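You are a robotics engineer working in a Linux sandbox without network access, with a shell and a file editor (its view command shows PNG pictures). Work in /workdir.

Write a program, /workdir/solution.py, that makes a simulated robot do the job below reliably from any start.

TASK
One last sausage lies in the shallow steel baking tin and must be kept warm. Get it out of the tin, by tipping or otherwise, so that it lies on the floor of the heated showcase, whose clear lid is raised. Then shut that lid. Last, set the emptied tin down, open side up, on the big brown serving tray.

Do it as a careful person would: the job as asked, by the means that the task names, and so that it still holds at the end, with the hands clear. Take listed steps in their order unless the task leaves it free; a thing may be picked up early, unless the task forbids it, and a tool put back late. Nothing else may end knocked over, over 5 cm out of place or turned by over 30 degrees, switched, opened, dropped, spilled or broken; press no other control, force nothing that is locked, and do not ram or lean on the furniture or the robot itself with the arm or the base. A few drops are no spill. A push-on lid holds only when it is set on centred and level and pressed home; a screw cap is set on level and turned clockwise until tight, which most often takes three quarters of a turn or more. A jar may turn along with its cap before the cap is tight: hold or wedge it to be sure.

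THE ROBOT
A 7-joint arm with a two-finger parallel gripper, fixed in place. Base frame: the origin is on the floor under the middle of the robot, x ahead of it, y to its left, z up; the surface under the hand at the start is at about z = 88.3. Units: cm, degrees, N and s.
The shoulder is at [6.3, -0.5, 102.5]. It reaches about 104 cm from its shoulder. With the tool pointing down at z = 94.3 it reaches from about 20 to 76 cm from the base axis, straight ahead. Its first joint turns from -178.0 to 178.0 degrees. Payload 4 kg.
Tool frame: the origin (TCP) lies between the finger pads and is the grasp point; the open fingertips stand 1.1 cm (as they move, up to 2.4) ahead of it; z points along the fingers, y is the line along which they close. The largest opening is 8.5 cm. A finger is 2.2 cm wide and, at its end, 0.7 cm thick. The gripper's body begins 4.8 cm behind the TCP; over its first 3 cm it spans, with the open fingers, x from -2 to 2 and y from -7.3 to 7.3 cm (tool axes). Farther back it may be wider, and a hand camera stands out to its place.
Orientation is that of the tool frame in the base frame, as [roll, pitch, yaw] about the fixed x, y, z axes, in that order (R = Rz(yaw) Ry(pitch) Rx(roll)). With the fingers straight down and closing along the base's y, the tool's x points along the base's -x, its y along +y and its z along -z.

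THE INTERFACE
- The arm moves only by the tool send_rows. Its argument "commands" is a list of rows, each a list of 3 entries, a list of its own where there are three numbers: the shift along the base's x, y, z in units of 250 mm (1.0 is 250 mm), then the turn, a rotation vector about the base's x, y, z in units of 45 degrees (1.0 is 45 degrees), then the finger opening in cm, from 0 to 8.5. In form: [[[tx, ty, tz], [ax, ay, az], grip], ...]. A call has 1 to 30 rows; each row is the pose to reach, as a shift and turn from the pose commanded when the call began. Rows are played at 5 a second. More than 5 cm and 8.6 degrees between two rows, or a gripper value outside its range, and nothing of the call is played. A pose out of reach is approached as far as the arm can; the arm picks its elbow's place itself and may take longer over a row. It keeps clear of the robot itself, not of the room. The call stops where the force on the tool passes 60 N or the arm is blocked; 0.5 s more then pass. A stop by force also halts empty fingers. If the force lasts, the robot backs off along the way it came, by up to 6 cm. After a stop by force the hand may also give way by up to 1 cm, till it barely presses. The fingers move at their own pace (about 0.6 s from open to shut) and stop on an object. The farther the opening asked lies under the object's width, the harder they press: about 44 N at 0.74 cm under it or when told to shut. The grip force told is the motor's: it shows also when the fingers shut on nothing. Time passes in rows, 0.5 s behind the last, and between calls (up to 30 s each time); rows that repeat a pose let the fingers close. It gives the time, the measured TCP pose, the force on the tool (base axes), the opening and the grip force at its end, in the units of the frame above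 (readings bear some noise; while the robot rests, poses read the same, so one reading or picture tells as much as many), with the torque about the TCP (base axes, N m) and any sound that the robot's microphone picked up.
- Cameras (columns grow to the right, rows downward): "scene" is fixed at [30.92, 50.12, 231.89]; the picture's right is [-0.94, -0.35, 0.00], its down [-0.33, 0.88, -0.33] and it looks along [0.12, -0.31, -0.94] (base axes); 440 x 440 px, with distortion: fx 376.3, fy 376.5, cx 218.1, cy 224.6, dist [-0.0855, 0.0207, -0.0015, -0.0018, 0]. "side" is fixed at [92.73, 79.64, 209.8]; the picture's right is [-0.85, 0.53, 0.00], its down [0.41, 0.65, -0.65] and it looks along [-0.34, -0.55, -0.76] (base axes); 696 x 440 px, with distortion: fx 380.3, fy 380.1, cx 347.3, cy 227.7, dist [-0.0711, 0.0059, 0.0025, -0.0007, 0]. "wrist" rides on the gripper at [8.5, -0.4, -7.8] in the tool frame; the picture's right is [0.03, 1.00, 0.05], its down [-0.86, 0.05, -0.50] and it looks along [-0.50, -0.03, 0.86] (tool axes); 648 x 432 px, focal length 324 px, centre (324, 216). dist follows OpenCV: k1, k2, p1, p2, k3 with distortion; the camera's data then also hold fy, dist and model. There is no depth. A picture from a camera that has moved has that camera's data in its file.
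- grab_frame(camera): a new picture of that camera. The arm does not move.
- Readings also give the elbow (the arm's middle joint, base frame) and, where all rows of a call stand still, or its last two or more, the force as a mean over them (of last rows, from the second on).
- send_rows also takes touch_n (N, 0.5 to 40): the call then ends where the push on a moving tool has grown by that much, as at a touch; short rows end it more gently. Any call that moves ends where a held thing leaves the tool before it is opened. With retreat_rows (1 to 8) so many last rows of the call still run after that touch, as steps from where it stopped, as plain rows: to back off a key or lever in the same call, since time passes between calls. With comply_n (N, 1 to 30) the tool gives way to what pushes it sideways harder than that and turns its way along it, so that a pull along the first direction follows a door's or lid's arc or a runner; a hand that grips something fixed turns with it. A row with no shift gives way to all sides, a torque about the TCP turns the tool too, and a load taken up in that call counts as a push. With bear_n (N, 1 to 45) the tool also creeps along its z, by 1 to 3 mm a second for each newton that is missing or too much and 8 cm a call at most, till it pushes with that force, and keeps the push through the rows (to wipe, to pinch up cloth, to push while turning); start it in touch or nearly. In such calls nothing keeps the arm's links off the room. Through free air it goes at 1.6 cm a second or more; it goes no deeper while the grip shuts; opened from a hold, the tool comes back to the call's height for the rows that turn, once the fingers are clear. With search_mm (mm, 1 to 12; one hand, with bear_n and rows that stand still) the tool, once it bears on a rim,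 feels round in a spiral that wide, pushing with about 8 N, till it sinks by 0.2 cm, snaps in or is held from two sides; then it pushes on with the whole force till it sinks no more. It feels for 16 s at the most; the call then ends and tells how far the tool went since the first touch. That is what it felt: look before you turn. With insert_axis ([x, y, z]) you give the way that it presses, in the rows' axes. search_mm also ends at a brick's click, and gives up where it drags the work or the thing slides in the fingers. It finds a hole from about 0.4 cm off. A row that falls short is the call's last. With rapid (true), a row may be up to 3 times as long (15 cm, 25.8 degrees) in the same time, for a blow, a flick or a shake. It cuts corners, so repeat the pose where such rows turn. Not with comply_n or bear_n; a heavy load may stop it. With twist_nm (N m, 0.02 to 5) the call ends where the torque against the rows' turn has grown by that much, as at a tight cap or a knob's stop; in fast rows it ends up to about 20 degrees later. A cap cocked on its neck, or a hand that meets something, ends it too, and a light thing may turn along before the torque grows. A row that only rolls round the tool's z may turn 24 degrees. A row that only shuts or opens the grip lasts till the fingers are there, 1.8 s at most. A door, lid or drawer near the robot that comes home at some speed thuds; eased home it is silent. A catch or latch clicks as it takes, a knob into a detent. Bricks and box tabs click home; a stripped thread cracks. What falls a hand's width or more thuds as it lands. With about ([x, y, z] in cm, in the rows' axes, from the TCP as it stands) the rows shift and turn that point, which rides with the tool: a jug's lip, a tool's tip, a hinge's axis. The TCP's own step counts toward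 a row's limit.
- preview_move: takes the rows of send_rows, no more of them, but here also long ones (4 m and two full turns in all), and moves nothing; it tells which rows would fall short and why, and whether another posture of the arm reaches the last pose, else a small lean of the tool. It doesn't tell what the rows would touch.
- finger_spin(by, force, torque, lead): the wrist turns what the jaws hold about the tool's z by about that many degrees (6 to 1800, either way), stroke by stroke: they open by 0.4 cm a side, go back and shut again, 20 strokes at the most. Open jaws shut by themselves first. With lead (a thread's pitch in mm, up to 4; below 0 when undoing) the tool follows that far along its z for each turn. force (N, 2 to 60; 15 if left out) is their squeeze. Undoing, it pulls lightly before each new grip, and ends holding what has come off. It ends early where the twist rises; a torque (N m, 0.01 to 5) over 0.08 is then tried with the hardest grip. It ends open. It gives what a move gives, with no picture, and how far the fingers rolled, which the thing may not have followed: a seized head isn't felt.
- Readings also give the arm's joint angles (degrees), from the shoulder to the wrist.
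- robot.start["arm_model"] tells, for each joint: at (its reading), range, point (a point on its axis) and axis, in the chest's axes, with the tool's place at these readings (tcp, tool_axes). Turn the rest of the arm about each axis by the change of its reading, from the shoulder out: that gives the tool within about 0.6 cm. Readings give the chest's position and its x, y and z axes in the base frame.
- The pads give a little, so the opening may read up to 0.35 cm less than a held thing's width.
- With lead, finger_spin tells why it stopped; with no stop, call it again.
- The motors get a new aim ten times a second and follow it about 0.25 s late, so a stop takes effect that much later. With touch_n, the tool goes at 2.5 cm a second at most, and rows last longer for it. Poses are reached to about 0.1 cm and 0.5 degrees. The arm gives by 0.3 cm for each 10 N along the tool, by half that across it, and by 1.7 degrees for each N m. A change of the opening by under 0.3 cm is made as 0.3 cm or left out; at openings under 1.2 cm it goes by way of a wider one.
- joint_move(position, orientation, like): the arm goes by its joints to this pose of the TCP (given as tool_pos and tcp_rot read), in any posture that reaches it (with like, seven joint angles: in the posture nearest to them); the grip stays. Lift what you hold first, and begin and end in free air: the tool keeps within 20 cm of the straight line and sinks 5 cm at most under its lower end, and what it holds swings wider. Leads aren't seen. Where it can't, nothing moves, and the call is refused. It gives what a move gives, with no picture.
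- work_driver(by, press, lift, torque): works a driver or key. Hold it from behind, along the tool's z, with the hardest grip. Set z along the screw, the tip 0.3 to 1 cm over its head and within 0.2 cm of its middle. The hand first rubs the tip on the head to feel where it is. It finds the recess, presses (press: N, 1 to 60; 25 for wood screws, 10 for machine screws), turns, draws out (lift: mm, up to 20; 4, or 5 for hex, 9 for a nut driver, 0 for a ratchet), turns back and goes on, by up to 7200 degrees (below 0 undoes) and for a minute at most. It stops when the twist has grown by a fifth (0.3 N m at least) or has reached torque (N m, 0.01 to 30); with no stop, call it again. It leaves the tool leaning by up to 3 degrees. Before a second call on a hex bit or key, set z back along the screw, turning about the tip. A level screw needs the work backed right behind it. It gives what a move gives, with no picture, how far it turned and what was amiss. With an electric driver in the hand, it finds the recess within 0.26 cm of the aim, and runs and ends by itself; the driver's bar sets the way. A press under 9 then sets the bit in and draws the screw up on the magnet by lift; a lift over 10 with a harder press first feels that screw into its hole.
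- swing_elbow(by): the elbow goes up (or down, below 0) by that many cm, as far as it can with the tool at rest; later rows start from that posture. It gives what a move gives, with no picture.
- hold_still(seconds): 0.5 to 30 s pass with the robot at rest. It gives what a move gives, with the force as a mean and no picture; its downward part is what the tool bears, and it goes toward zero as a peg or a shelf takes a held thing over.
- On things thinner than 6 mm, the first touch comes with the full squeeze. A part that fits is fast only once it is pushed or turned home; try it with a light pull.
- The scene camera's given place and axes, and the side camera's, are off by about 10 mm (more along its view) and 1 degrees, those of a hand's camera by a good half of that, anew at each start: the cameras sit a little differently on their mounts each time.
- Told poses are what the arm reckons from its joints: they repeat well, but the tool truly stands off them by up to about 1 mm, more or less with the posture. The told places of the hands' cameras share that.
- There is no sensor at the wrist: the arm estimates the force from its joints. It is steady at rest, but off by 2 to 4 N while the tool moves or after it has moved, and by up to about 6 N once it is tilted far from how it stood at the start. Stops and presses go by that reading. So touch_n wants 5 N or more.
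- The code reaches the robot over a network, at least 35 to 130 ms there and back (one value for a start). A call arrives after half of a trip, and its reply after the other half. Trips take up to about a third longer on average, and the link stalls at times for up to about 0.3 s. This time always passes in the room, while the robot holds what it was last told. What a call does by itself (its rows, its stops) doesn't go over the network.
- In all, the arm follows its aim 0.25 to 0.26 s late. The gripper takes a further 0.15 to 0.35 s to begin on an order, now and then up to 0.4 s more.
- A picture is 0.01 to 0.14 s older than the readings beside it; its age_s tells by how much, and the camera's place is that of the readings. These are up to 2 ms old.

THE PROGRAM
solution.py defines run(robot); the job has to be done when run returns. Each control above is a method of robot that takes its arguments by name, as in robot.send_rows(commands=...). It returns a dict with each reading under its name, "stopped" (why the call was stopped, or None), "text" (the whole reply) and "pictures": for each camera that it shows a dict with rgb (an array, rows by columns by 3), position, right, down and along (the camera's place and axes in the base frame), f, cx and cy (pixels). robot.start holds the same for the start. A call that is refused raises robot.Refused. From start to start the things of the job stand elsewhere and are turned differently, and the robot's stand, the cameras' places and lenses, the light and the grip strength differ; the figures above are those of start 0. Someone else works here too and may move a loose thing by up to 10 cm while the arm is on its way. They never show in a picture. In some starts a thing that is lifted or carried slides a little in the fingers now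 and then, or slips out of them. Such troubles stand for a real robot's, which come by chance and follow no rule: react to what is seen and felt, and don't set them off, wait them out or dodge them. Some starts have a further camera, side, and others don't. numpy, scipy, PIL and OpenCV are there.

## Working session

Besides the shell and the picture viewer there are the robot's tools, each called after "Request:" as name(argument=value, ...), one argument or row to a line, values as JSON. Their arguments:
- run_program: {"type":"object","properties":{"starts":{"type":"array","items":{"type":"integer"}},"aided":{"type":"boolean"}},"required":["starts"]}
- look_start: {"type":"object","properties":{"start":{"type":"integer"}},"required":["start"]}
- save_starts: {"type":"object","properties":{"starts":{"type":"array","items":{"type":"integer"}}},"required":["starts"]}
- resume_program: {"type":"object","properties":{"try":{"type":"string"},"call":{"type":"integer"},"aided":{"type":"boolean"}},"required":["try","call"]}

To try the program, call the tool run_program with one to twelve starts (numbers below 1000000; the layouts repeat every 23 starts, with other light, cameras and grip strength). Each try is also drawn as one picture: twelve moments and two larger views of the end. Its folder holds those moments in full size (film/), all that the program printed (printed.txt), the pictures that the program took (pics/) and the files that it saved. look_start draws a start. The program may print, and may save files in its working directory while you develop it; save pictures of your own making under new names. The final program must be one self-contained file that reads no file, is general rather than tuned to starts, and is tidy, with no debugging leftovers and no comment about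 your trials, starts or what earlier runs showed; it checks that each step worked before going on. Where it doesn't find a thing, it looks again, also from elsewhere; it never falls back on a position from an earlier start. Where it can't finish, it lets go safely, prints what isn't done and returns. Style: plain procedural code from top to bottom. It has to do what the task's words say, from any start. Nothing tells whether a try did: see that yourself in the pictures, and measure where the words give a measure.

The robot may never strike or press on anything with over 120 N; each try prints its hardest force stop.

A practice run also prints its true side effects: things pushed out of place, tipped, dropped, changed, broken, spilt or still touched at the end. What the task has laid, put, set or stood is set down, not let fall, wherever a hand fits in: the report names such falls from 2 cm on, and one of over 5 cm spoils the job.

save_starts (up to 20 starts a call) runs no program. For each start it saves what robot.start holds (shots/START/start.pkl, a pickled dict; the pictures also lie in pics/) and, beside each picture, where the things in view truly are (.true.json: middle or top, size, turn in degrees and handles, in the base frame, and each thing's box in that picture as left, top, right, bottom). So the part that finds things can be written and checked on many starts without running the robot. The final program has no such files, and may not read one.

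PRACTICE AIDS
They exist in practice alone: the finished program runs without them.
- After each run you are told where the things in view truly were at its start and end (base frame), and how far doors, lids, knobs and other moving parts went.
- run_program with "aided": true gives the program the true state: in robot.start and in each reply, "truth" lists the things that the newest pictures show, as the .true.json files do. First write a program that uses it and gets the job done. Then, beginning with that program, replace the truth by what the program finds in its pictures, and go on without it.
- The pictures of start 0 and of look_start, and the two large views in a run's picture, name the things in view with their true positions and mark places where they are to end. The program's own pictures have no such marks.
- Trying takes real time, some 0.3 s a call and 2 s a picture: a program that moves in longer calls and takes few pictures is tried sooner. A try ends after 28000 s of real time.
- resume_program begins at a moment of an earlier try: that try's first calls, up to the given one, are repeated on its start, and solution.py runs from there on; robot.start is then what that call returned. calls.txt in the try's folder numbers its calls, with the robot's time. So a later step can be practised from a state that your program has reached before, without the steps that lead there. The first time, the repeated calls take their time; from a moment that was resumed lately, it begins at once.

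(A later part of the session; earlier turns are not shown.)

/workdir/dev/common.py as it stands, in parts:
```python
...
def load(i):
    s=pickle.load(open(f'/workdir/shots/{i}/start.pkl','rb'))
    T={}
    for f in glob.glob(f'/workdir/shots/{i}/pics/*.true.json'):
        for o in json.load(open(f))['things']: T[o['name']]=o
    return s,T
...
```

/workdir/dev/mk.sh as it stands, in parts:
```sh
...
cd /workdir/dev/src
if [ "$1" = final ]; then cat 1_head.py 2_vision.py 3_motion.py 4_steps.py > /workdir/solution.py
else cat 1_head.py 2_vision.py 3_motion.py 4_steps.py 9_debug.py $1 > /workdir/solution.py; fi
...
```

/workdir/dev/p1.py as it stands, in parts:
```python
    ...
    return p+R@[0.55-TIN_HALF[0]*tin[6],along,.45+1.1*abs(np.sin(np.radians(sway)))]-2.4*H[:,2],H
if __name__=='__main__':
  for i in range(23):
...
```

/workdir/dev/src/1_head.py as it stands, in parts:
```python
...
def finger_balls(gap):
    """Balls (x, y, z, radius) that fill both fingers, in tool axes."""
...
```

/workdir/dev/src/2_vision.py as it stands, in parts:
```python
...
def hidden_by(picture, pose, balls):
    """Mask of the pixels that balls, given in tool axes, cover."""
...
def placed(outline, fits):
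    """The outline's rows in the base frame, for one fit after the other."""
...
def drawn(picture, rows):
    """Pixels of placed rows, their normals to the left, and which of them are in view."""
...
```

```bash
cd /workdir/runs && cut -c1-230 010_start0/log.txt | sed 's/  */ /g'
```

```text
t6 follow -> [ 27. 0. 117.8 0. 0. 0. ] | p [ 26.96 0.02 117.81] gap 8.51 0.1N F [0.0, -0.3, -1.0] q [ -8 -14 -5 94 -1 100 2] | (9s)
t6 search case [ 74.51 -14.93 95.8 0. 0. 0.67 1. ] 0.25 (7s)
t15 follow -> [ 24.7 15.1 122.3 13.5 -21. 32.7] | p [ 24.67 15.08 122.32] gap 8.51 0.1N F [1.8, 0.9, 0.8] q [ 4 -28 -14 97 -13 86 13] | (12s)
t17 follow -> [ 11.3 24.4 126.8 53.7 -11.7 77.7] | p [ 11.3 24.38 126.77] gap 8.51 0.1N F [1.1, 0.4, -2.7] q [ 31 -44 1 112 -39 73 46] | (4s)
t17 snapshot 1 (1s)
t20 follow -> [ 27. 13.5 126.8 29.7 -46.3 32.7] | p [ 26.98 13.5 126.8 ] gap 8.51 0.0N F [-1.3, 0.7, -1.2] q [ 5 -44 1 112 -26 64 30] | (4s)
t20 snapshot 2 (1s)
t22 follow -> [ 30.4 -5.3 126.8 -11.7 -53.7 -12.3] | p [ 30.4 -5.29 126.87] gap 8.51 0.0N F [0.8, 1.4, -0.9] q [-24 -44 0 112 -11 59 12] | (4s)
t22 snapshot 3 (1s)
t25 follow -> [ 32.4 -5.7 118.8 -17.1 -41.6 57.7] | p [ 32.48 -5.7 118.75] gap 8.51 0.0N F [-0.1, 1.6, 0.6] q [ -5 -36 -6 118 15 57 53] | (4s)
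t25 snapshot 4 (1s)
t31 follow -> [ 32.4 -5.7 118.8 -27.3 -35.8 -117.3] | p [ 32.36 -5.67 118.82] gap 8.51 0.2N F [0.8, -0.1, -0.7] q [ -20 -34 -21 116 17 61 -123] | (10s)
t31 snapshot 5 (1s)
t35 follow -> [ 31.4 -5.5 132.8 -18.1 -83. -12.3] | p [ 31.31 -5.59 132.79] gap 8.51 0.0N F [0.8, 1.0, 0.5] q [ 19 -55 -6 128 57 41 -58] | (6s)
t35 snapshot 6 (1s)
t35 search case2 [ 75.12 -14.3 97.59 0. 0. 1.21 1. ] 0.50 (7s)
t35 fit_case_and_mount [ 74.85 -14.4 97.32 0. 0. 1.14 1. ] [-0.16 0.1 0.28 -0.4 0.21 0.14] [74.9, -14.5, 97.0] (1s)
t35 search serving tray [ 69.86 51.73 88.82 0. 0. -92.92 0.99] 0.56 TRUE [69.7, 52.1, 89.5] yaw 178.0 tilt 0 (9s)
t35 search bowl [35.1 53.58 88.82 0. 0. 0. 0.99] 0.58 (3s)
t35 sausage_in [37.07 20.47 90.12] w2.25 h-179 o0.54 False TRUE [37.2, 20.6, 89.9] yaw -89.0 tilt 2 (0s)
t35 roomiest {'drawback': 0.43333333333333335} (0s)
t55 follow -> [ 37.6 -15.1 155.3 1.4 -70. -88.9] | p [ 37.68 -15.15 155.24] gap 3.44 0.0N F [-1.0, -0.1, -1.2] q [ 40 -28 32 55 14 77 -83] | (28s)
t55 snapshot 7 (1s)
t55 search showcase lid [ 86.04 -14.18 133.72 0. 51.55 1.14 1. ] 0.31 TRUE 51.6 (0s)
t55 survey ==== DONE (105s)
t60 follow -> [ 24.8 9.3 118.3 -0. 0. 26.1] | p [ 24.72 9.2 118.31] gap 3.44 0.2N F [1.1, -0.1, 0.5] q [ 64 -17 24 94 7 102 -13] | (7s)
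t62 roomiest {'drawback': 0.4666666666666667} (0s)
t64 follow -> [ 37.7 20.9 106.5 8.2 -12.5 33.3] | p [ 37.75 20.88 106.45] gap 3.44 0.0N F [-0.4, 0.1, -1.7] q [ 29 0 -4 105 0 60 1] | (4s)
t66 snapshot 8 (1s)
t66 sausage_in [37.4 20.74 90.12] w2.05 h-180 o0.27 False TRUE [37.2, 20.6, 89.9] yaw -89.0 tilt 2 (0s)
t66 roomiest {'lean': 15, 'sway': 0, 'drawback': 0.0} (0s)
t68 follow -> [ 36.8 20.7 97.5 0.1 -15. 0.4] | p [36.81 20.75 97.5 ] gap 5.53 0.0N F [1.3, 0.6, 0.4] q [ 36 6 -7 117 15 47 -51] | (3s)
t68 snapshot 9 (1s)
t68 sausage_in [37.71 20.83 90.12] w1.98 h179 o0.72 False TRUE [37.2, 20.6, 89.9] yaw -89.0 tilt 2 (0s)
t69 follow -> [ 37.1 20.8 96. 0.1 -15. 0.4] | p [37.12 20.83 95.98] gap 4.31 0.0N F [0.2, -0.2, -0.2] q [ 36 8 -6 118 16 44 -53] | (2s)
t73 follow {'touch_n': 6} -> [ 37.1 20.8 90. -0.2 -15.1 0.5] | p [37.16 20.88 91.22] gap 4.31 0.5N F [0.3, -0.3, 1.1] q [ 37 13 -5 123 20 35 -58] | stopped in row 15: the force on the tool changed by as much (6s)
t73 follow -> [ 37.2 20.9 91.5 0.1 -15. 0.4] | p [37.12 20.83 91.47] gap 4.31 0.2N F [1.0, 0.2, -0.5] q [ 37 12 -6 123 19 35 -57] | (2s)
t81 close_gently p [37.13 20.83 91.46] gap 2.24 4.0N F [1.0, 0.1, -0.5] q [ 37 12 -6 123 19 35 -57] (16s)
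t81 roomiest {'drawback': 0.0} (0s)
t82 follow -> [ 37.1 20.8 96. 0.2 -14.9 0. ] | p [37.16 20.83 96.07] gap 2.24 3.7N F [0.1, 0.1, -2.3] q [ 36 8 -7 118 16 44 -52] | (3s)
t89 follow -> [ 68. -4.5 103.7 0.3 -15. 1.1] | p [ 68.02 -4.58 103.67] gap 2.24 4.0N F [0.1, 0.4, 0.4] q [ 16 36 41 66 -29 72 24] | (16s)
t94 follow {'touch_n': 6} -> [ 68. -4.6 98.7 0.1 -15.1 1.1] | p [68.03 -4.55 99.59] gap 2.24 4.0N F [0.5, 0.5, 1.1] q [ 16 38 41 71 -31 66 26] | stopped in row 21: the force on the tool changed by as much (12s)
t95 set_fingers 3.64 p [68.03 -4.55 99.58] gap 3.69 0.1N F [1.0, 0.3, 0.9] q [ 16 38 41 71 -31 66 26] (3s)
t96 follow -> [ 68. -4.5 103.7 0.3 -15. 1.1] | p [ 68.02 -4.49 103.73] gap 3.69 0.0N F [0.3, 1.0, -1.1] q [ 16 36 42 66 -29 72 24] | (2s)
t96 roomiest {'drawback': 2.283333333333333} (0s)
t99 follow -> [ 59.6 -3.9 117.7 -3.3 -44.9 -4.2] | p [ 59.61 -3.92 117.65] gap 3.69 0.0N F [1.5, 0.0, 0.5] q [42 0 48 99 -2 36 2] | (4s)
t100 snapshot 10 (1s)
t100 sausage_in [68. -4.38 98.42] w1.99 h-179 o0.36 True TRUE [68.1, -4.4, 98.2] yaw -89.0 tilt 3 (0s)
t100 put_sausage_in ==== DONE (93s)
t103 follow -> [ 24.8 9.3 118.3 -0. 0. 26.1] | p [ 24.79 9.14 118.35] gap 8.51 0.0N F [-0.2, 0.0, 0.0] q [ 59 -16 21 94 6 101 -11] | (4s)
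t106 roomiest {'drawback': 0.43333333333333335} (0s)
t110 follow -> [ 36.7 -15.2 153.1 1.4 -70. -88.9] | p [ 36.67 -15.2 153.11] gap 3.44 0.0N F [0.5, 0.6, -1.3] q [ 6 -23 34 63 -21 75 -62] | (7s)
t110 snapshot 11 (1s)
t110 search showcase lid [ 86.04 -14.18 133.72 0. 51.37 1.14 1. ] 0.28 TRUE 51.6 (0s)
t110 roomiest {'drawback': 0.43333333333333335} (0s)
t112 follow -> [ 42.3 -15. 151. 1.4 -70. -88.9] | p [ 42.23 -14.98 150.94] gap 3.44 0.0N F [0.6, -0.8, 0.1] q [ 6 -20 34 68 -23 67 -60] | (2s)
t112 snapshot 12 (1s)
t112 search showcase lid [ 86.04 -14.18 133.72 0. 51.36 1.14 1. ] 0.40 TRUE 51.6 (0s)
t112 roomiest {'drawback': 0.43333333333333335} (0s)
t113 follow -> [ 44.1 -15. 150.8 1.4 -70. -88.9] | p [ 44.18 -15. 150.77] gap 3.44 0.0N F [0.4, -0.5, -0.6] q [ 7 -18 34 68 -24 64 -59] | (3s)
t116 follow {'touch_n': 12} -> [ 48.8 -14.9 149.1 1.6 -70.4 -88.7] | p [ 48.8 -14.94 149. ] gap 3.44 0.0N F [0.0, 0.6, 0.1] q [ 9 -14 36 71 -26 59 -57] | (5s)
t117 set_fingers 2.20 p [ 48.8 -14.94 149. ] gap 2.17 0.1N F [0.0, 0.6, 0.1] q [ 9 -14 36 71 -26 59 -57] (2s)
t119 follow -> [ 48.8 -14.9 148.6 1.4 -70. -88.9] | p [ 48.86 -14.9 148.56] gap 1.56 0.1N F [0.5, 0.1, 1.5] q [ 8 -14 35 72 -26 58 -58] | (3s)
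t125 follow -> [ 51.2 -14.9 114.5 1.4 -70. -88.9] | p [ 51.19 -14.86 114.56] gap 1.60 1.5N F [3.3, -0.2, 3.9] q [ 56 -35 68 133 -30 -8 -27] | (14s)
t128 follow {'touch_n': 12} -> [ 51. -14.9 112.1 1.5 -70.1 -88.6] | p [ 51.54 -14.87 113.93] gap 1.60 1.9N F [0.0, 0.9, 4.2] q [ 59 -37 70 134 -29 -11 -27] | stopped in row 8: the force on the tool changed by as much a (5s)
t128 follow -> [ 51.2 -14.9 114.5 1.4 -70. -88.9] | p [ 51.11 -14.91 114.41] gap 1.56 0.0N F [1.2, 0.9, -1.8] q [ 56 -35 68 133 -30 -8 -27] | (2s)
t130 set_fingers 3.40 p [ 51.12 -14.91 114.41] gap 3.44 0.0N F [1.2, 0.9, -1.9] q [ 56 -35 68 133 -30 -8 -27] (3s)
t131 follow -> [ 45.5 -15. 116.6 1.4 -70. -88.9] | p [ 45.51 -14.95 116.58] gap 3.44 0.1N F [0.6, 0.6, -2.1] q [ 35 -36 54 134 -31 4 -27] | (2s)
t131 snapshot 13 (1s)
t131 search showcase lid [ 86.04 -14.18 133.72 0. -0.31 1.14 1. ] 0.30 TRUE -0.0 (0s)
t131 shut_lid ==== DONE (58s)
t136 follow -> [ 24.8 9.3 118.3 -0. 0. 26.1] | p [ 24.77 9.23 118.42] gap 3.44 0.0N F [1.2, -0.3, -0.3] q [ 20 -14 -4 93 -1 101 2] | (8s)
t136 roomiest {'drawback': 1.5333333333333334} (0s)
t140 follow -> [ 59.8 43.6 123.7 28.3 -35. 39. ] | p [ 59.96 43.56 123.6 ] gap 3.44 0.1N F [-0.2, 0.8, -1.2] q [ 32 23 -12 59 8 53 -4] | (7s)
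t142 snapshot 14 (1s)
t142 search serving tray [70.09 52.18 88.82 0. 0. 87.43 0.99] 0.54 TRUE [69.7, 52.1, 89.5] yaw 178.0 tilt 0 (1s)
t142 roomiest {'drawback': 0.4666666666666667} (0s)
t146 follow -> [ 38.8 21.6 111.3 8.2 -12.5 33.3] | p [ 38.84 21.66 111.33] gap 8.51 0.1N F [-0.1, 1.7, -0.6] q [ 22 0 -11 96 0 69 0] | (6s)
t147 snapshot 15 (1s)
t147 search baking tray [37.21 20.95 88.82 0. 0. 1.06 0.99] 0.39 TRUE [37.2, 20.8, 89.1] yaw -89.0 tilt 1 (1s)
t147 roomiest {'grip': (0, 20, 90, -10), 'target': array([70.09, 52.18, 89.52, 0. , 0. , 77.43, 0.99]), 'drawback': np.float64(-0.8815525507698206)} (0s)
t152 follow -> [ 29.1 21.2 96.6 -9.8 -20. -90.7] | p [29.03 21.25 96.58] gap 2.60 0.1N F [0.5, 0.1, 0.4] q [ 42 7 -24 121 30 58 -174] | (9s)
t152 snapshot 16 (1s)
t152 search baking tray [37.09 20.9 88.6 0. 0. 2.21 0.99] 0.08 TRUE [39.3, 12.5, 89.2] yaw -86.0 tilt 1 (0s)
t152 search baking tray [39. 12.9 88.82 0. 0. 3.93 0.99] 0.20 TRUE [39.3, 12.5, 89.2] yaw -86.0 tilt 1 (1s)
t152 still_there False (1s)
t152 roomiest {'drawback': 0.4666666666666667} (0s)
t158 follow -> [ 38.9 22.1 110. 8.4 -12.5 33.8] | p [ 39. 22.1 110.06] gap 2.60 0.0N F [-1.1, 0.1, -1.7] q [ 20 1 -14 97 1 67 -1] | (9s)
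t159 snapshot 17 (1s)
t159 search baking tray [39.4 13.1 88.82 0. 0. 4.02 1.01] 0.38 TRUE [39.3, 12.5, 89.2] yaw -86.0 tilt 1 (1s)
t159 roomiest {'grip': (0, 20, 90, -10), 'target': array([70.09, 52.18, 89.52, 0. , 0. , 77.43, 1.01]), 'drawback': np.float64(-0.7382912238605678)} (0s)
t165 follow -> [ 31.1 12.9 96.6 -8.8 -20.5 -87.7] | p [31.07 12.97 96.65] gap 2.64 0.0N F [0.0, 1.6, 0.3] q [ 20 -3 -29 130 27 48 -154] | (13s)
t165 snapshot 18 (1s)
t165 search baking tray [39.26 12.61 88.53 0. 0. 3.7 1.01] 0.17 TRUE [39.3, 12.5, 89.2] yaw -86.0 tilt 1 (0s)
t165 search baking tray [39.19 10.64 88.82 0. 0. 4.5 1.01] 0.17 TRUE [39.3, 12.5, 89.2] yaw -86.0 tilt 1 (1s)
t165 still_there True (1s)
t167 follow -> [ 31.1 12.9 95.1 -8.8 -20.5 -87.7] | p [31.05 12.94 95.16] gap 2.64 0.1N F [-0.6, 0.1, -0.7] q [ 20 0 -30 132 30 46 -158] | (5s)
t168 set_fingers 2.60 p [31.06 12.89 95.23] gap 2.64 0.1N F [-0.1, -0.3, -1.1] q [ 20 -1 -30 132 30 46 -158] (2s)
t171 follow {'touch_n': 6} -> [ 31.1 12.9 90.4 -8.9 -20.5 -87.5] | p [31.07 12.87 91.28] gap 2.64 0.1N F [-1.8, 0.9, 2.1] q [ 22 6 -30 136 40 40 -171] | stopped in row 12: the force on the tool changed by as much (6s
t172 set_fingers 1.25 p [31.07 12.86 91.28] gap 1.23 0.0N F [-0.7, 0.9, 0.6] q [ 22 6 -30 136 40 40 -171] (2s)
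t173 follow {'touch_n': 6} -> [ 31.1 12.9 90.4 -8.8 -20.4 -87.5] | p [31.1 12.87 91.08] gap 1.23 0.1N F [0.1, 2.1, -0.5] q [ 23 6 -30 137 40 40 -171] | stopped in row 4: the force on the tool changed by as much a (3s
t175 set_fingers 0.00 p [31.1 12.84 91.12] gap 0.36 40.8N F [1.1, 0.1, -0.1] q [ 23 6 -30 137 41 40 -172] (4s)
t177 follow -> [ 29.4 12.9 99.6 -8.6 -24.4 -88.1] | p [29.43 12.95 99.53] gap 0.36 40.4N F [1.1, 0.2, -4.5] q [ 22 -9 -29 129 24 53 -153] | (6s)
t183 follow -> [ 67.8 44. 100.3 20.9 -15.2 -14.7] | p [ 67.76 43.97 100.25] gap 0.40 40.3N F [-0.6, 0.3, -5.6] q [ 22 51 -27 45 15 61 -54] | (14s)
t183 snapshot 19 (1s)
t185 follow -> [ 67.8 44. 94.8 20.9 -15.2 -14.7] | p [67.89 43.96 94.8 ] gap 0.47 41.0N F [-0.8, 1.5, -4.8] q [ 21 54 -29 51 17 55 -55] | (4s)
t188 follow {'touch_n': 8} -> [ 67.9 44. 91.6 21.2 -15.3 -14.7] | p [67.95 44.01 91.95] gap 0.36 40.4N F [1.2, -0.9, -0.2] q [ 21 55 -28 54 17 51 -55] | stopped in row 13: the force on the tool changed by as much (10s)
t190 set_fingers 1.76 p [67.95 44.01 91.96] gap 1.81 0.2N F [1.1, -0.6, 0.8] q [ 21 55 -28 54 17 51 -55] (3s)
t192 follow -> [ 67.2 42.9 97.7 21.2 -15.3 -14.8] | p [67.15 43.03 97.6 ] gap 1.81 0.1N F [-1.5, 1.1, -2.7] q [ 20 50 -28 52 15 57 -55] | (3s)
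t192 roomiest {'drawback': 1.5333333333333334} (0s)
t194 follow -> [ 60.1 44. 123.7 28.4 -34.9 39.1] | p [ 60.06 43.96 123.63] gap 1.81 0.1N F [-0.6, 0.6, -1.0] q [ 19 28 -39 57 28 56 -15] | (4s)
t196 snapshot 20 (1s)
t196 search serving tray [70.06 52.27 88.82 0. 0. 87.48 0.99] 0.53 TRUE [69.7, 52.1, 89.5] yaw 178.0 tilt 0 (1s)
t196 roomiest {'drawback': 1.5333333333333334} (0s)
t199 follow -> [ 63.3 46.6 108.2 28.4 -34.9 39.1] | p [ 63.24 46.73 108.21] gap 8.51 0.0N F [0.1, 0.0, -2.3] q [ 21 35 -32 74 36 33 -25] | (4s)
t200 snapshot 21 (1s)
t200 search baking tray [70.64 52.32 88.82 0. 0. 76.8 1.03] 0.55 TRUE [70.7, 52.2, 89.6] yaw -13.0 tilt 0 (1s)
t200 search baking tray [70.5 52.3 89.52 0. 0. 77.13 1. ] 0.55 TRUE [70.7, 52.2, 89.6] yaw -13.0 tilt 0 (1s)
t200 put_tin_on_tray ==== DONE (152s)
t205 follow -> [ 27.5 10.6 118.3 -0. 0. 26.1] | p [ 27.49 10.57 118.37] gap 8.51 0.1N F [1.0, 1.0, -1.5] q [-17 -11 -31 89 -6 100 11] | (7s)
```

```bash
cd /workdir/runs && sed -n '/shut_lid ====/,$p' 010_start24/log.txt | cut -c1-230 | sed 's/  */ /g' | grep -v "snapshot\|roomiest {'drawback" | head -36
```

```text
t146 shut_lid ==== DONE (63s)
t151 follow -> [ 25.2 8.6 118.3 -0. 0. 24. ] | p [ 25.16 8.59 118.34] gap 3.43 0.0N F [-1.6, -1.0, -3.1] q [ 25 -14 1 93 0 101 0] | (7s)
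t155 follow -> [ 54.3 51.7 123.6 32.9 -30.8 46.9] | p [ 54.4 51.5 123.58] gap 3.39 0.1N F [-1.8, 0.3, -1.7] q [ 41 26 -11 56 7 54 -4] | (6s)
t157 search serving tray [63.57 61.25 88.76 0. 0. 60.91 0.99] 0.47 TRUE [63.2, 61.6, 89.7] yaw 151.0 tilt 0 (1s)
t162 follow -> [ 31.7 21.6 111.2 9.6 -11.5 40. ] | p [ 31.69 21.52 111.14] gap 8.50 0.0N F [-1.6, 2.1, -1.6] q [ 29 -8 -9 103 -2 69 2] | (5s)
t162 search baking tray [30.26 20.42 88.76 0. 0. -1.25 0.98] 0.41 TRUE [30.2, 20.8, 89.4] yaw -91.0 tilt 1 (1s)
t162 roomiest {'grip': (0, 20, -90, 0), 'target': array([63.57, 61.25, 89.46, 0. , 0. , 60.91, 0.98]), 'drawback': np.float64(-1.304189637059622)} (0s)
t166 follow -> [ 22.2 20.6 96.4 -0.4 -20. 88.8] | p [22.21 20.53 96.41] gap 2.59 0.1N F [-1.3, 0.7, 0.6] q [ 44 -5 -27 131 22 50 3] | (6s)
t166 search baking tray [30.76 20.91 88.83 0. 0. 0.25 0.98] 0.09 TRUE [34.1, 17.1, 89.4] yaw -91.0 tilt 1 (0s)
t166 search baking tray [32.66 17.59 88.76 0. 0. -0.32 0.98] 0.27 TRUE [34.1, 17.1, 89.4] yaw -91.0 tilt 1 (1s)
t166 still_there False (1s)
t169 follow -> [ 31.9 21.8 109.9 9.7 -11.5 40. ] | p [ 31.85 21.76 110.01] gap 2.59 0.2N F [-0.5, -0.9, -3.3] q [ 31 -7 -7 105 -2 67 2] | (6s)
t171 search baking tray [35.41 15.67 88.76 0. 0. -0.62 0.99] 0.44 TRUE [35.3, 16.1, 89.5] yaw -90.0 tilt 1 (1s)
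t171 roomiest {'grip': (0, 20, 90, -10), 'target': array([63.57, 61.25, 89.46, 0. , 0. , 60.91, 0.99]), 'drawback': np.float64(-1.1030802570189908)} (0s)
t176 follow -> [ 27.3 16.2 96.6 -10.4 -19.7 -92.4] | p [27.28 16.2 96.5 ] gap 2.62 0.0N F [-0.3, 2.5, -1.5] q [ 25 0 -38 128 28 55 -172] | (10s)
t176 search baking tray [34.92 16.06 88.97 0. 0. 0.52 0.99] 0.16 TRUE [35.3, 16.1, 89.5] yaw -90.0 tilt 1 (0s)
t176 search baking tray [35.01 11.2 88.76 0. 0. -0.36 0.99] 0.16 TRUE [35.3, 16.1, 89.5] yaw -90.0 tilt 1 (1s)
t176 still_there True (1s)
t178 follow -> [ 27.3 16.2 95.1 -10.4 -19.7 -92.4] | p [27.28 16.23 95.08] gap 2.62 0.1N F [-1.5, 1.3, 1.9] q [ 25 3 -38 129 30 53 -176] | (3s)
t179 set_fingers 2.60 p [27.3 16.22 95.11] gap 2.62 0.0N F [-1.5, 1.3, 1.8] q [ 25 2 -38 129 30 53 -176] (1s)
t182 follow {'touch_n': 6} -> [ 27.3 16.2 90.4 -10.4 -19.7 -92.5] | p [27.31 16.13 91.56] gap 2.62 0.1N F [-0.6, 2.1, 0.9] q [ 87 5 26 135 30 43 -176] | stopped in row 11: the force on the tool changed by as much (4s
t183 set_fingers 1.25 p [27.31 16.14 91.56] gap 1.23 0.0N F [-0.4, 2.0, -0.1] q [ 87 5 26 135 30 43 -176] (2s)
t184 follow {'touch_n': 6} -> [ 27.3 16.1 90.4 -10.4 -19.7 -92.5] | p [27.29 16.18 91.38] gap 1.23 0.0N F [0.0, 0.3, -0.2] q [ 87 6 26 135 30 43 -176] | stopped in row 3: the force on the tool changed by as much a (2s
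t186 set_fingers 0.00 p [27.28 16.17 91.42] gap 0.35 36.6N F [-2.3, 0.3, 1.1] q [ 87 6 26 136 30 43 -177] (4s)
t190 follow -> [ 25.6 16.2 99.5 -10.6 -23.6 -92.8] | p [25.63 16.22 99.52] gap 0.00 32.4N F [-2.1, 0.0, -2.4] q [ 173 18 123 129 12 54 -149] | stopped in row 7: the held thing left the tool; the commande (10s)
t190 put_tin_on_tray RAISED Setback('stopped in row 7: the held thing left the tool; the commanded pose is now the measured one')
t191 set_fingers 1.40 p [25.63 16.22 99.51] gap 1.40 0.1N F [-2.2, 0.0, -2.3] q [ 173 18 123 129 12 54 -149] (2s)
t192 follow {'touch_n': 12} -> [ 24.3 16.8 102.7 -10.4 -23.3 -92.2] | p [ 25.41 16.26 100.03] gap 1.40 0.1N F [-0.4, 0.7, -2.2] q [ 175 18 125 128 12 56 -149] | the arm fell short (2s)
t193 follow -> [ 25.2 8.6 118.3 -0. -0. 24. ] | p [ 25.41 16.25 100.12] gap 1.40 0.2N F [1.0, 0.8, -1.0] q [ 176 18 126 128 12 56 -148] | the arm fell short (1s)
t193 put_tin_on_tray RAISED Setback('the arm fell short')
t194 set_fingers 2.80 p [ 25.41 16.25 100.12] gap 2.80 0.0N F [0.9, 0.8, -1.0] q [ 176 18 126 128 12 56 -148] (2s)
t195 follow {'touch_n': 12} -> [ 24. 16.8 103.3 -10.1 -23.4 -91.9] | p [ 25.41 16.25 100.12] gap 2.80 0.2N F [1.0, 0.8, -1.0] q [ 176 18 126 128 12 56 -148] | the arm fell short (1s)
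t196 follow -> [ 25.2 8.6 118.3 -0. -0. 24. ] | p [ 25.41 16.25 100.12] gap 2.80 0.2N F [0.9, 0.8, -0.9] q [ 176 18 126 128 12 56 -148] | the arm fell short (1s)
t196 put_tin_on_tray RAISED Setback('the arm fell short')
t197 set_fingers 4.20 p [ 25.41 16.25 100.12] gap 4.20 0.2N F [1.0, 0.8, -0.9] q [ 176 18 126 128 12 56 -148] (2s)
t198 follow {'touch_n': 12} -> [ 24. 16.8 103.3 -10.1 -23.4 -91.8] | p [ 25.41 16.25 100.12] gap 4.20 0.0N F [1.0, 0.8, -0.9] q [ 176 18 126 128 12 56 -148] | the arm fell short (1s)
```

```bash
cd /workdir/runs && cat > ../dev/lg.sh <<'E'
#!/bin/sh
# usage: lg.sh run from_pattern [grep pattern]
sed -n "/$2/,\$p" /workdir/runs/$1/log.txt | sed 's/  */ /g; s/stopped in row \([0-9]*\): the force.*(/TOUCH \1 (/; s/ ([0-9]*s*)*$//; s/ 0\. 0\. / /' | grep -v "roomiest {'drawback" | grep -E "${3:-.}" | cut -c1-210
E
chmod +x ../dev/lg.sh; ../dev/lg.sh 010_start39 "put_sausage_in ====" "touch_n|search|RAISED|grip|left|snapshot|still"; echo; ../dev/lg.sh 010_start42 "put_sausage_in ====" "touch_n|search|RAISED|grip|left|set_fingers 0.00"; grep -h bowl 010_*/log.txt
```

```text
t122 snapshot 11
t122 search showcase lid [ 34.16 -87.82 134.01 0. 60.48 -38.56 1. ] 0.36 TRUE 60.6
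t124 snapshot 12
t124 search showcase lid [ 34.16 -87.82 134.01 0. 60.47 -38.56 1. ] 0.60 TRUE 60.6
t130 follow {'touch_n': 12} -> [ 7.3 -66.2 154.7 -67.3 -60.2 -138.6] | p [ 7.28 -66.29 154.71] gap 3.40 0.1N F [0.7, 0.0, -0.6] q [ 42 -41 89 36 1 54 -50] |
t143 follow {'touch_n': 12} -> [ 6.6 -65.7 112.5 -46.2 -38.9 -134.4] | p [ 7.12 -66.14 114.53] gap 1.63 1.2N F [1.8, -2.2, 2.7] q [ 28 -48 100 85 10 33 -41] | TOUCH 9
t147 snapshot 13
t147 search showcase lid [ 34.16 -87.82 134.01 0. 2.72 -38.56 1. ] 0.24 TRUE -0.0
t147 shut_lid RAISED Setback('the lid is not quite shut')
t151 follow {'touch_n': 12} -> [ 1.8 -59.7 119.6 -46.3 -39.1 -134.5] | p [ 1.74 -59.75 119.61] gap 4.79 0.0N F [1.8, -2.5, -1.4] q [ 14 -45 90 86 6 43 -39] |
t163 snapshot 14
t163 search showcase lid [ 34.16 -87.82 134.01 0. -0.02 -38.56 1. ] 0.33 TRUE -0.0
t165 snapshot 15
t165 search showcase lid [ 34.16 -87.82 134.01 0. -0.05 -38.56 1. ] 0.39 TRUE -0.0
t169 follow {'touch_n': 12} -> [ 6.9 -66.1 115.4 -37.2 -46.8 -128.3] | p [ 6.97 -66.12 115.34] gap 3.40 0.0N F [-0.5, -1.4, 0.2] q [ 34 -48 110 72 -7 50 -26] |
t176 follow {'touch_n': 20} -> [ 6.6 -65.9 112.5 -37.2 -46.9 -128.6] | p [ 6.98 -66.07 114.64] gap 1.63 1.5N F [1.4, -2.9, 2.1] q [ 33 -48 109 74 -7 49 -25] | TOUCH 11
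t179 snapshot 16
t179 search showcase lid [ 34.16 -87.82 134.01 0. 2.58 -38.56 1. ] 0.22 TRUE -0.0
t179 shut_lid RAISED Setback('the lid is not quite shut')
t183 follow {'touch_n': 12} -> [ 0.5 -61. 119.6 -37.7 -46.7 -128.8] | p [ 0.55 -60.98 119.64] gap 4.79 0.0N F [2.0, -0.3, -0.1] q [ 23 -45 105 71 -9 60 -25] |
t193 snapshot 17
t193 search showcase lid [ 34.16 -87.82 134.01 0. -0.15 -38.56 1. ] 0.22 TRUE -0.0
t195 snapshot 18
t195 search showcase lid [ 34.16 -87.82 134.01 0. -0.15 -38.56 1. ] 0.30 TRUE -0.0
t200 follow {'touch_n': 12} -> [ 6.8 -66.2 115.4 -27.6 -53.9 -122.8] | p [ 6.93 -66.21 115.36] gap 3.40 0.1N F [-0.2, -1.3, 0.7] q [ 39 -56 105 58 -1 66 -28] |
t207 follow {'touch_n': 28} -> [ 6.6 -65.9 112.5 -27.1 -54.3 -122.6] | p [ 6.89 -66.1 114.52] gap 2.24 0.0N F [1.4, -0.7, 1.2] q [ 39 -57 105 59 0 66 -28] | TOUCH 13
t211 snapshot 19
t211 search showcase lid [ 34.16 -87.82 134.01 0. -0.1 -38.56 1. ] 0.16 TRUE -0.0
t224 snapshot 20
t224 search serving tray [ 71.11 -43.61 89.11 32.79 1.06] 0.54 TRUE [71.1, -43.4, 90.0] yaw -57.0 tilt 0
t229 snapshot 21
t229 search baking tray [ 17.46 -31.69 89.11 -38.59 1.06] 0.43 TRUE [17.4, -31.5, 89.7] yaw -129.0 tilt 1
t229 roomiest {'grip': (0, 5, 90, -10), 'target': array([ 71.11, -43.61, 89.81, 0. , 0. , 22.79, 1.06]), 'drawback': np.float64(0.13918639212126105)}
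t233 snapshot 22
t233 search baking tray [ 17.11 -31.91 88.81 -39.46 1.06] 0.13 TRUE [17.4, -31.5, 89.7] yaw -129.0 tilt 1
t233 search baking tray [ 16.62 -32.19 89.11 -38.59 1.06] 0.13 TRUE [17.4, -31.5, 89.7] yaw -129.0 tilt 1
t233 still_there True
t239 follow {'touch_n': 6} -> [ 11.3 -26.4 90.9 -10.9 2.5 -128.6] | p [ 11.37 -26.4 91.64] gap 2.55 0.2N F [1.0, -0.3, 0.6] q [-49 -1 23 137 11 35 -65] | TOUCH 12
t241 follow {'touch_n': 6} -> [ 11.3 -26.4 90.9 -10.8 2.3 -128.8] | p [ 11.36 -26.37 91.74] gap 0.99 0.0N F [0.2, 1.9, 1.2] q [-49 -1 24 137 10 35 -64] | TOUCH 4
t249 follow -> [ 62.8 -46.7 100.6 -0.3 -25.9 -69.3] | p [ 24.46 -17.32 101.91] gap 0.00 0.0N F [-0.3, -0.6, -0.1] q [-83 -24 -17 132 -24 53 -39] | stopped in row 8: the held thing left the tool; the commande
t249 put_tin_on_tray RAISED Setback('stopped in row 8: the held thing left the tool; the commanded pose is now the measured one')
t253 follow {'touch_n': 12} -> [ 23.3 -16.6 105.1 -12.5 -19.6 -117. ] | p [ 23.3 -16.56 105.19] gap 1.39 0.1N F [2.1, -2.5, -0.8] q [-85 -28 -14 128 -24 62 -38] |
t265 snapshot 23
t265 search serving tray [ 71.17 -43.62 89.11 32.65 1.06] 0.55 TRUE [71.1, -43.4, 90.0] yaw -57.0 tilt 0
t270 snapshot 24
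t270 search baking tray [ 23.4 -21.77 89.11 -38.55 1.05] 0.40 TRUE [23.5, -21.7, 89.6] yaw -128.0 tilt 0
t270 roomiest {'grip': (180, 20, 90, -10), 'target': array([ 71.17, -43.62, 89.81, 0. , 0. , 202.65, 1.05]), 'drawback': np.float64(-0.9514190153967911)}
t275 snapshot 25
t275 search baking tray [ 23.43 -21.62 88.91 -39.18 1.05] 0.16 TRUE [23.5, -21.7, 89.6] yaw -128.0 tilt 0
t275 search baking tray [ 22.49 -23.33 89.11 -39.22 1.05] 0.16 TRUE [23.5, -21.7, 89.6] yaw -128.0 tilt 0
t275 still_there True
t281 follow {'touch_n': 6} -> [ 29.8 -27.4 90.7 20.3 8.9 49.7] | p [ 29.85 -27.46 92. ] gap 2.55 0.0N F [0.1, 1.9, 1.2] q [-34 33 29 94 -17 80 119] | TOUCH 11
t283 follow {'touch_n': 6} -> [ 29.9 -27.5 90.7 20.3 8.9 49.7] | p [ 29.9 -27.48 91.82] gap 1.22 0.1N F [2.9, -0.6, 1.2] q [-34 33 29 94 -17 79 119] | TOUCH 5
t293 snapshot 26
t298 follow {'touch_n': 8} -> [ 62.9 -46.6 91.8 -0.7 -26.3 -69.5] | p [ 63. -46.57 92.51] gap 0.41 41.1N F [0.7, -1.4, -1.1] q [-31 55 42 56 -59 68 3] | TOUCH 13
t305 snapshot 27
t305 search serving tray [ 71.21 -43.68 89.11 32.73 1.06] 0.56 TRUE [71.1, -43.4, 90.0] yaw -57.0 tilt 0
t309 snapshot 28
t309 search baking tray [ 71.5 -43.59 89.11 23.11 1.09] 0.50 TRUE [71.6, -43.7, 90.2] yaw 113.0 tilt 0
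t309 search baking tray [ 71.46 -43.71 89.81 22.94 1.06] 0.50 TRUE [71.6, -43.7, 90.2] yaw 113.0 tilt 0

t115 search showcase lid [ 81.15 -11.01 133.22 0. 62.96 -0.93 1. ] 0.39 TRUE 63.1
t116 search showcase lid [ 81.15 -11.01 133.22 0. 63.05 -0.93 1. ] 0.43 TRUE 63.1
t121 follow {'touch_n': 12} -> [ 47.6 -10.5 155.7 -1.1 -70.1 -91. ] | p [ 47.68 -10.42 155.49] gap 3.40 0.0N F [-2.8, 1.3, -0.6] q [ -8 -10 19 55 -24 70 -69] |
t134 follow {'touch_n': 12} -> [ 45.8 -10.4 111.7 -1. -59.6 -90.8] | p [ 46.6 -10.46 113.65] gap 1.64 1.9N F [0.1, -0.7, 5.2] q [ 19 -23 37 133 -33 10 -39] | TOUCH 7
t139 search showcase lid [ 81.15 -11.01 133.22 0. 2.71 -0.93 1. ] 0.22 TRUE -0.0
t139 shut_lid RAISED Setback('the lid is not quite shut')
t143 follow {'touch_n': 12} -> [ 38. -10.3 118.8 -0.9 -59.9 -91.1] | p [ 38.11 -10.25 118.88] gap 4.80 0.2N F [-1.7, -0.2, -1.0] q [ -5 -35 22 128 -24 32 -47] |
t152 search showcase lid [ 81.15 -11.01 133.22 0. -0.14 -0.93 1. ] 0.24 TRUE -0.0
t153 search showcase lid [ 81.15 -11.01 133.22 0. -0.19 -0.93 1. ] 0.37 TRUE -0.0
t157 follow {'touch_n': 12} -> [ 46.3 -10.4 114.6 -1.2 -59.9 -90.9] | p [ 46.35 -10.42 114.66] gap 3.40 0.0N F [-3.2, -1.1, 1.0] q [ 14 -23 33 131 -33 13 -39] |
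t163 follow {'touch_n': 20} -> [ 45.8 -10.4 111.6 -0.8 -60.2 -90.8] | p [ 46.34 -10.45 113.83] gap 1.64 1.5N F [-2.4, 0.7, 3.8] q [ 20 -24 37 133 -35 9 -36] | TOUCH 10
t167 search showcase lid [ 81.15 -11.01 133.22 0. -0.25 -0.93 1. ] 0.22 TRUE -0.0
t176 search serving tray [77.66 65.05 88.32 2.7 1.06] 0.55 TRUE [77.4, 64.9, 89.3] yaw 93.0 tilt 0
t181 search baking tray [33.2 23.23 88.32 -0.77 1.04] 0.40 TRUE [33.4, 23.5, 88.9] yaw -91.0 tilt 1
t181 roomiest {'grip': (180, 20, 90, 30), 'target': array([ 75.88, 63.43, 89.02, 0. , 0. , 182.7 , 1.04]), 'drawback': np.float64(0.6350348550980223)}
t186 search baking tray [33.7 23.02 88.1 -0.94 1.04] 0.22 TRUE [34.1, 18.8, 88.9] yaw -90.0 tilt 1
t186 search baking tray [34.09 20.87 88.32 -0.37 1.04] 0.24 TRUE [34.1, 18.8, 88.9] yaw -90.0 tilt 1
t191 follow {'touch_n': 6} -> [ 41.7 24.3 90. -30.5 18.5 94.7] | p [41.78 24.25 92.84] gap 2.65 0.0N F [0.4, 1.1, 3.5] q [ 32 50 -19 65 20 103 43] | TOUCH 7
t194 follow {'touch_n': 6} -> [ 41.8 24.2 90. -30.5 18.5 94.7] | p [41.79 24.28 92.19] gap 1.25 0.1N F [-0.5, 2.7, 4.9] q [ 32 50 -19 66 20 102 43] | TOUCH 6
t195 set_fingers 0.00 p [41.79 24.28 92.19] gap 0.00 34.7N F [-0.5, 2.6, 4.2] q [ 32 50 -19 66 20 102 43]
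t195 put_tin_on_tray RAISED Setback("the fingers missed the tin's wall")
t199 follow {'touch_n': 12} -> [ 42.8 26. 95.1 -30.5 18.5 94.7] | p [42.82 25.99 94.97] gap 1.40 0.0N F [0.3, 1.3, 3.1] q [ 34 51 -19 58 20 109 44] |
t208 search serving tray [77.68 64.9 88.32 2.74 1.05] 0.55 TRUE [77.4, 64.9, 89.3] yaw 93.0 tilt 0
t215 search baking tray [34.09 16.74 88.32 0.15 1.05] 0.40 TRUE [34.3, 17.1, 88.9] yaw -90.0 tilt 1
t215 roomiest {'grip': (180, 5, 90, 40), 'target': array([ 76.79, 64.09, 89.02, 0. , 0. , 182.74, 1.05]), 'drawback': np.float64(2.4895762312146883)}
t219 search baking tray [34.48 16.3 88.13 -0.51 1.05] 0.32 TRUE [34.3, 17.1, 88.9] yaw -90.0 tilt 1
t219 search baking tray [34.56 16.45 88.32 0.37 1.05] 0.29 TRUE [34.3, 17.1, 88.9] yaw -90.0 tilt 1
t225 follow {'touch_n': 6} -> [ 42.1 18.2 90.1 -39.9 4.1 91.6] | p [42.15 18.27 91.03] gap 2.60 0.3N F [1.4, 3.5, 3.7] q [ 34 45 -18 83 33 92 30] | TOUCH 12
t227 follow {'touch_n': 6} -> [ 42.2 18.3 90.1 -39.9 4. 91.7] | p [42.23 18.29 91.15] gap 1.20 0.6N F [1.0, 2.3, 4.3] q [ 34 45 -18 83 33 92 30] | TOUCH 3
t229 set_fingers 0.00 p [42.08 18.3 91.21] gap 0.69 42.9N F [0.6, -0.2, 4.0] q [ 34 45 -19 83 33 92 30]
t243 follow {'touch_n': 8} -> [ 68.3 62.1 91.1 42.1 -18.7 -78.2] | p [68.3 62.22 91.42] gap 0.41 39.9N F [-1.2, 0.3, 3.1] q [ 36 63 -8 44 -25 34 -98] |
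t255 search serving tray [77.71 65.01 88.32 2.68 1.05] 0.55 TRUE [77.4, 64.9, 89.3] yaw 93.0 tilt 0
t260 search baking tray [77.07 63.89 88.32 3.4 1.08] 0.53 TRUE [77.2, 63.9, 89.4] yaw 94.0 tilt 0
t260 search baking tray [76.95 63.7 89.02 3.87 1.06] 0.53 TRUE [77.2, 63.9, 89.4] yaw 94.0 tilt 0
t35 search bowl [35.1  53.58 88.82  0.    0.    0.    0.99] 0.58 (3s)
t49 search bowl [26.75 54.99 88.76  0.    0.    0.    0.99] 0.55 (2s)
t40 search bowl [31.12 22.77 88.12  0.    0.    0.    1.01] 0.53 (4s)
t39 search bowl [43.34 39.65 88.67  0.    0.    0.    1.02] 0.58 (2s)
t40 search bowl [ 37.29 -11.26  89.11   0.     0.     0.     1.  ] 0.55 (2s)
t40 search bowl [34.03 48.68 88.32  0.    0.    0.    1.01] 0.61 (4s)
```

```bash
cd /workdir/dev && ls ../runs/010_start39/pics | head -12; cat > snaps.py <<'E'
import pickle,glob,cv2,sys
exec(''.join(open('/workdir/dev/src/%s.py'%n).read() for n in('1_head','2_vision','3_motion','4_steps')))
np.set_printoptions(precision=2,suppress=True,linewidth=200)
def snaps(run):
    S=pickle.load(open('/workdir/runs/%s/snaps.pkl'%run,'rb'));F=sorted(glob.glob('/workdir/runs/%s/pics/*wrist.png'%run))[-len(S):]
    for s,f in zip(S,F): s['file']=f
    return S
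def full(s):
    if 'rgb' not in s:
        s['rgb']=cv2.imread(s['file'])[...,::-1].copy();s['hidden']=hidden_by(s,s['tool'][:2],finger_balls(s['tool'][2]));s['J']=SimpleNamespace(**s['job'])
    return s
def sheet(ims,labels,cols=4,scale=.6):
    ims=[cv2.putText(np.ascontiguousarray(i).copy(),l,(5,25),0,.8,(255,255,0),2) for i,l in zip(ims,labels)]
    ims+=[ims[0]*0]*(-len(ims)%cols)
    cv2.imwrite('/workdir/dev/out/m.png',cv2.resize(np.vstack([np.hstack(ims[i:i+cols]) for i in range(0,len(ims),cols)]),None,fx=scale,fy=scale,interpolation=cv2.INTER_AREA)[...,::-1])
def overlay(s,outline,fit,im=None,col=(0,255,0)):
    im=s['rgb'].copy() if im is None else im
    px,n,seen=drawn(s,placed(outline,fit))
    for q in px[seen]: cv2.circle(im,tuple(int(round(v)) for v in q),2,col,-1)
    return im
if __name__=='__main__':
    L=[(a.split(':')[0],int(k)) for a in sys.argv[1:] for k in a.split(':')[1].split(',')]
    sheet([full(snaps(r)[k-1])['rgb'] for r,k in L],['%s:%d'%(r[4:],k) for r,k in L])
E
python3 snaps.py 010_start39:13,14,19,22,24,25,26,28 010_start0:9,10,16,18,19,21 010_start42:19,22
```

```text
000_scene.json
000_scene.png
000_side.json
000_side.png
000_wrist.json
000_wrist.png
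008_wrist.json
008_wrist.png
011_wrist.json
011_wrist.png
013_wrist.json
013_wrist.png
```

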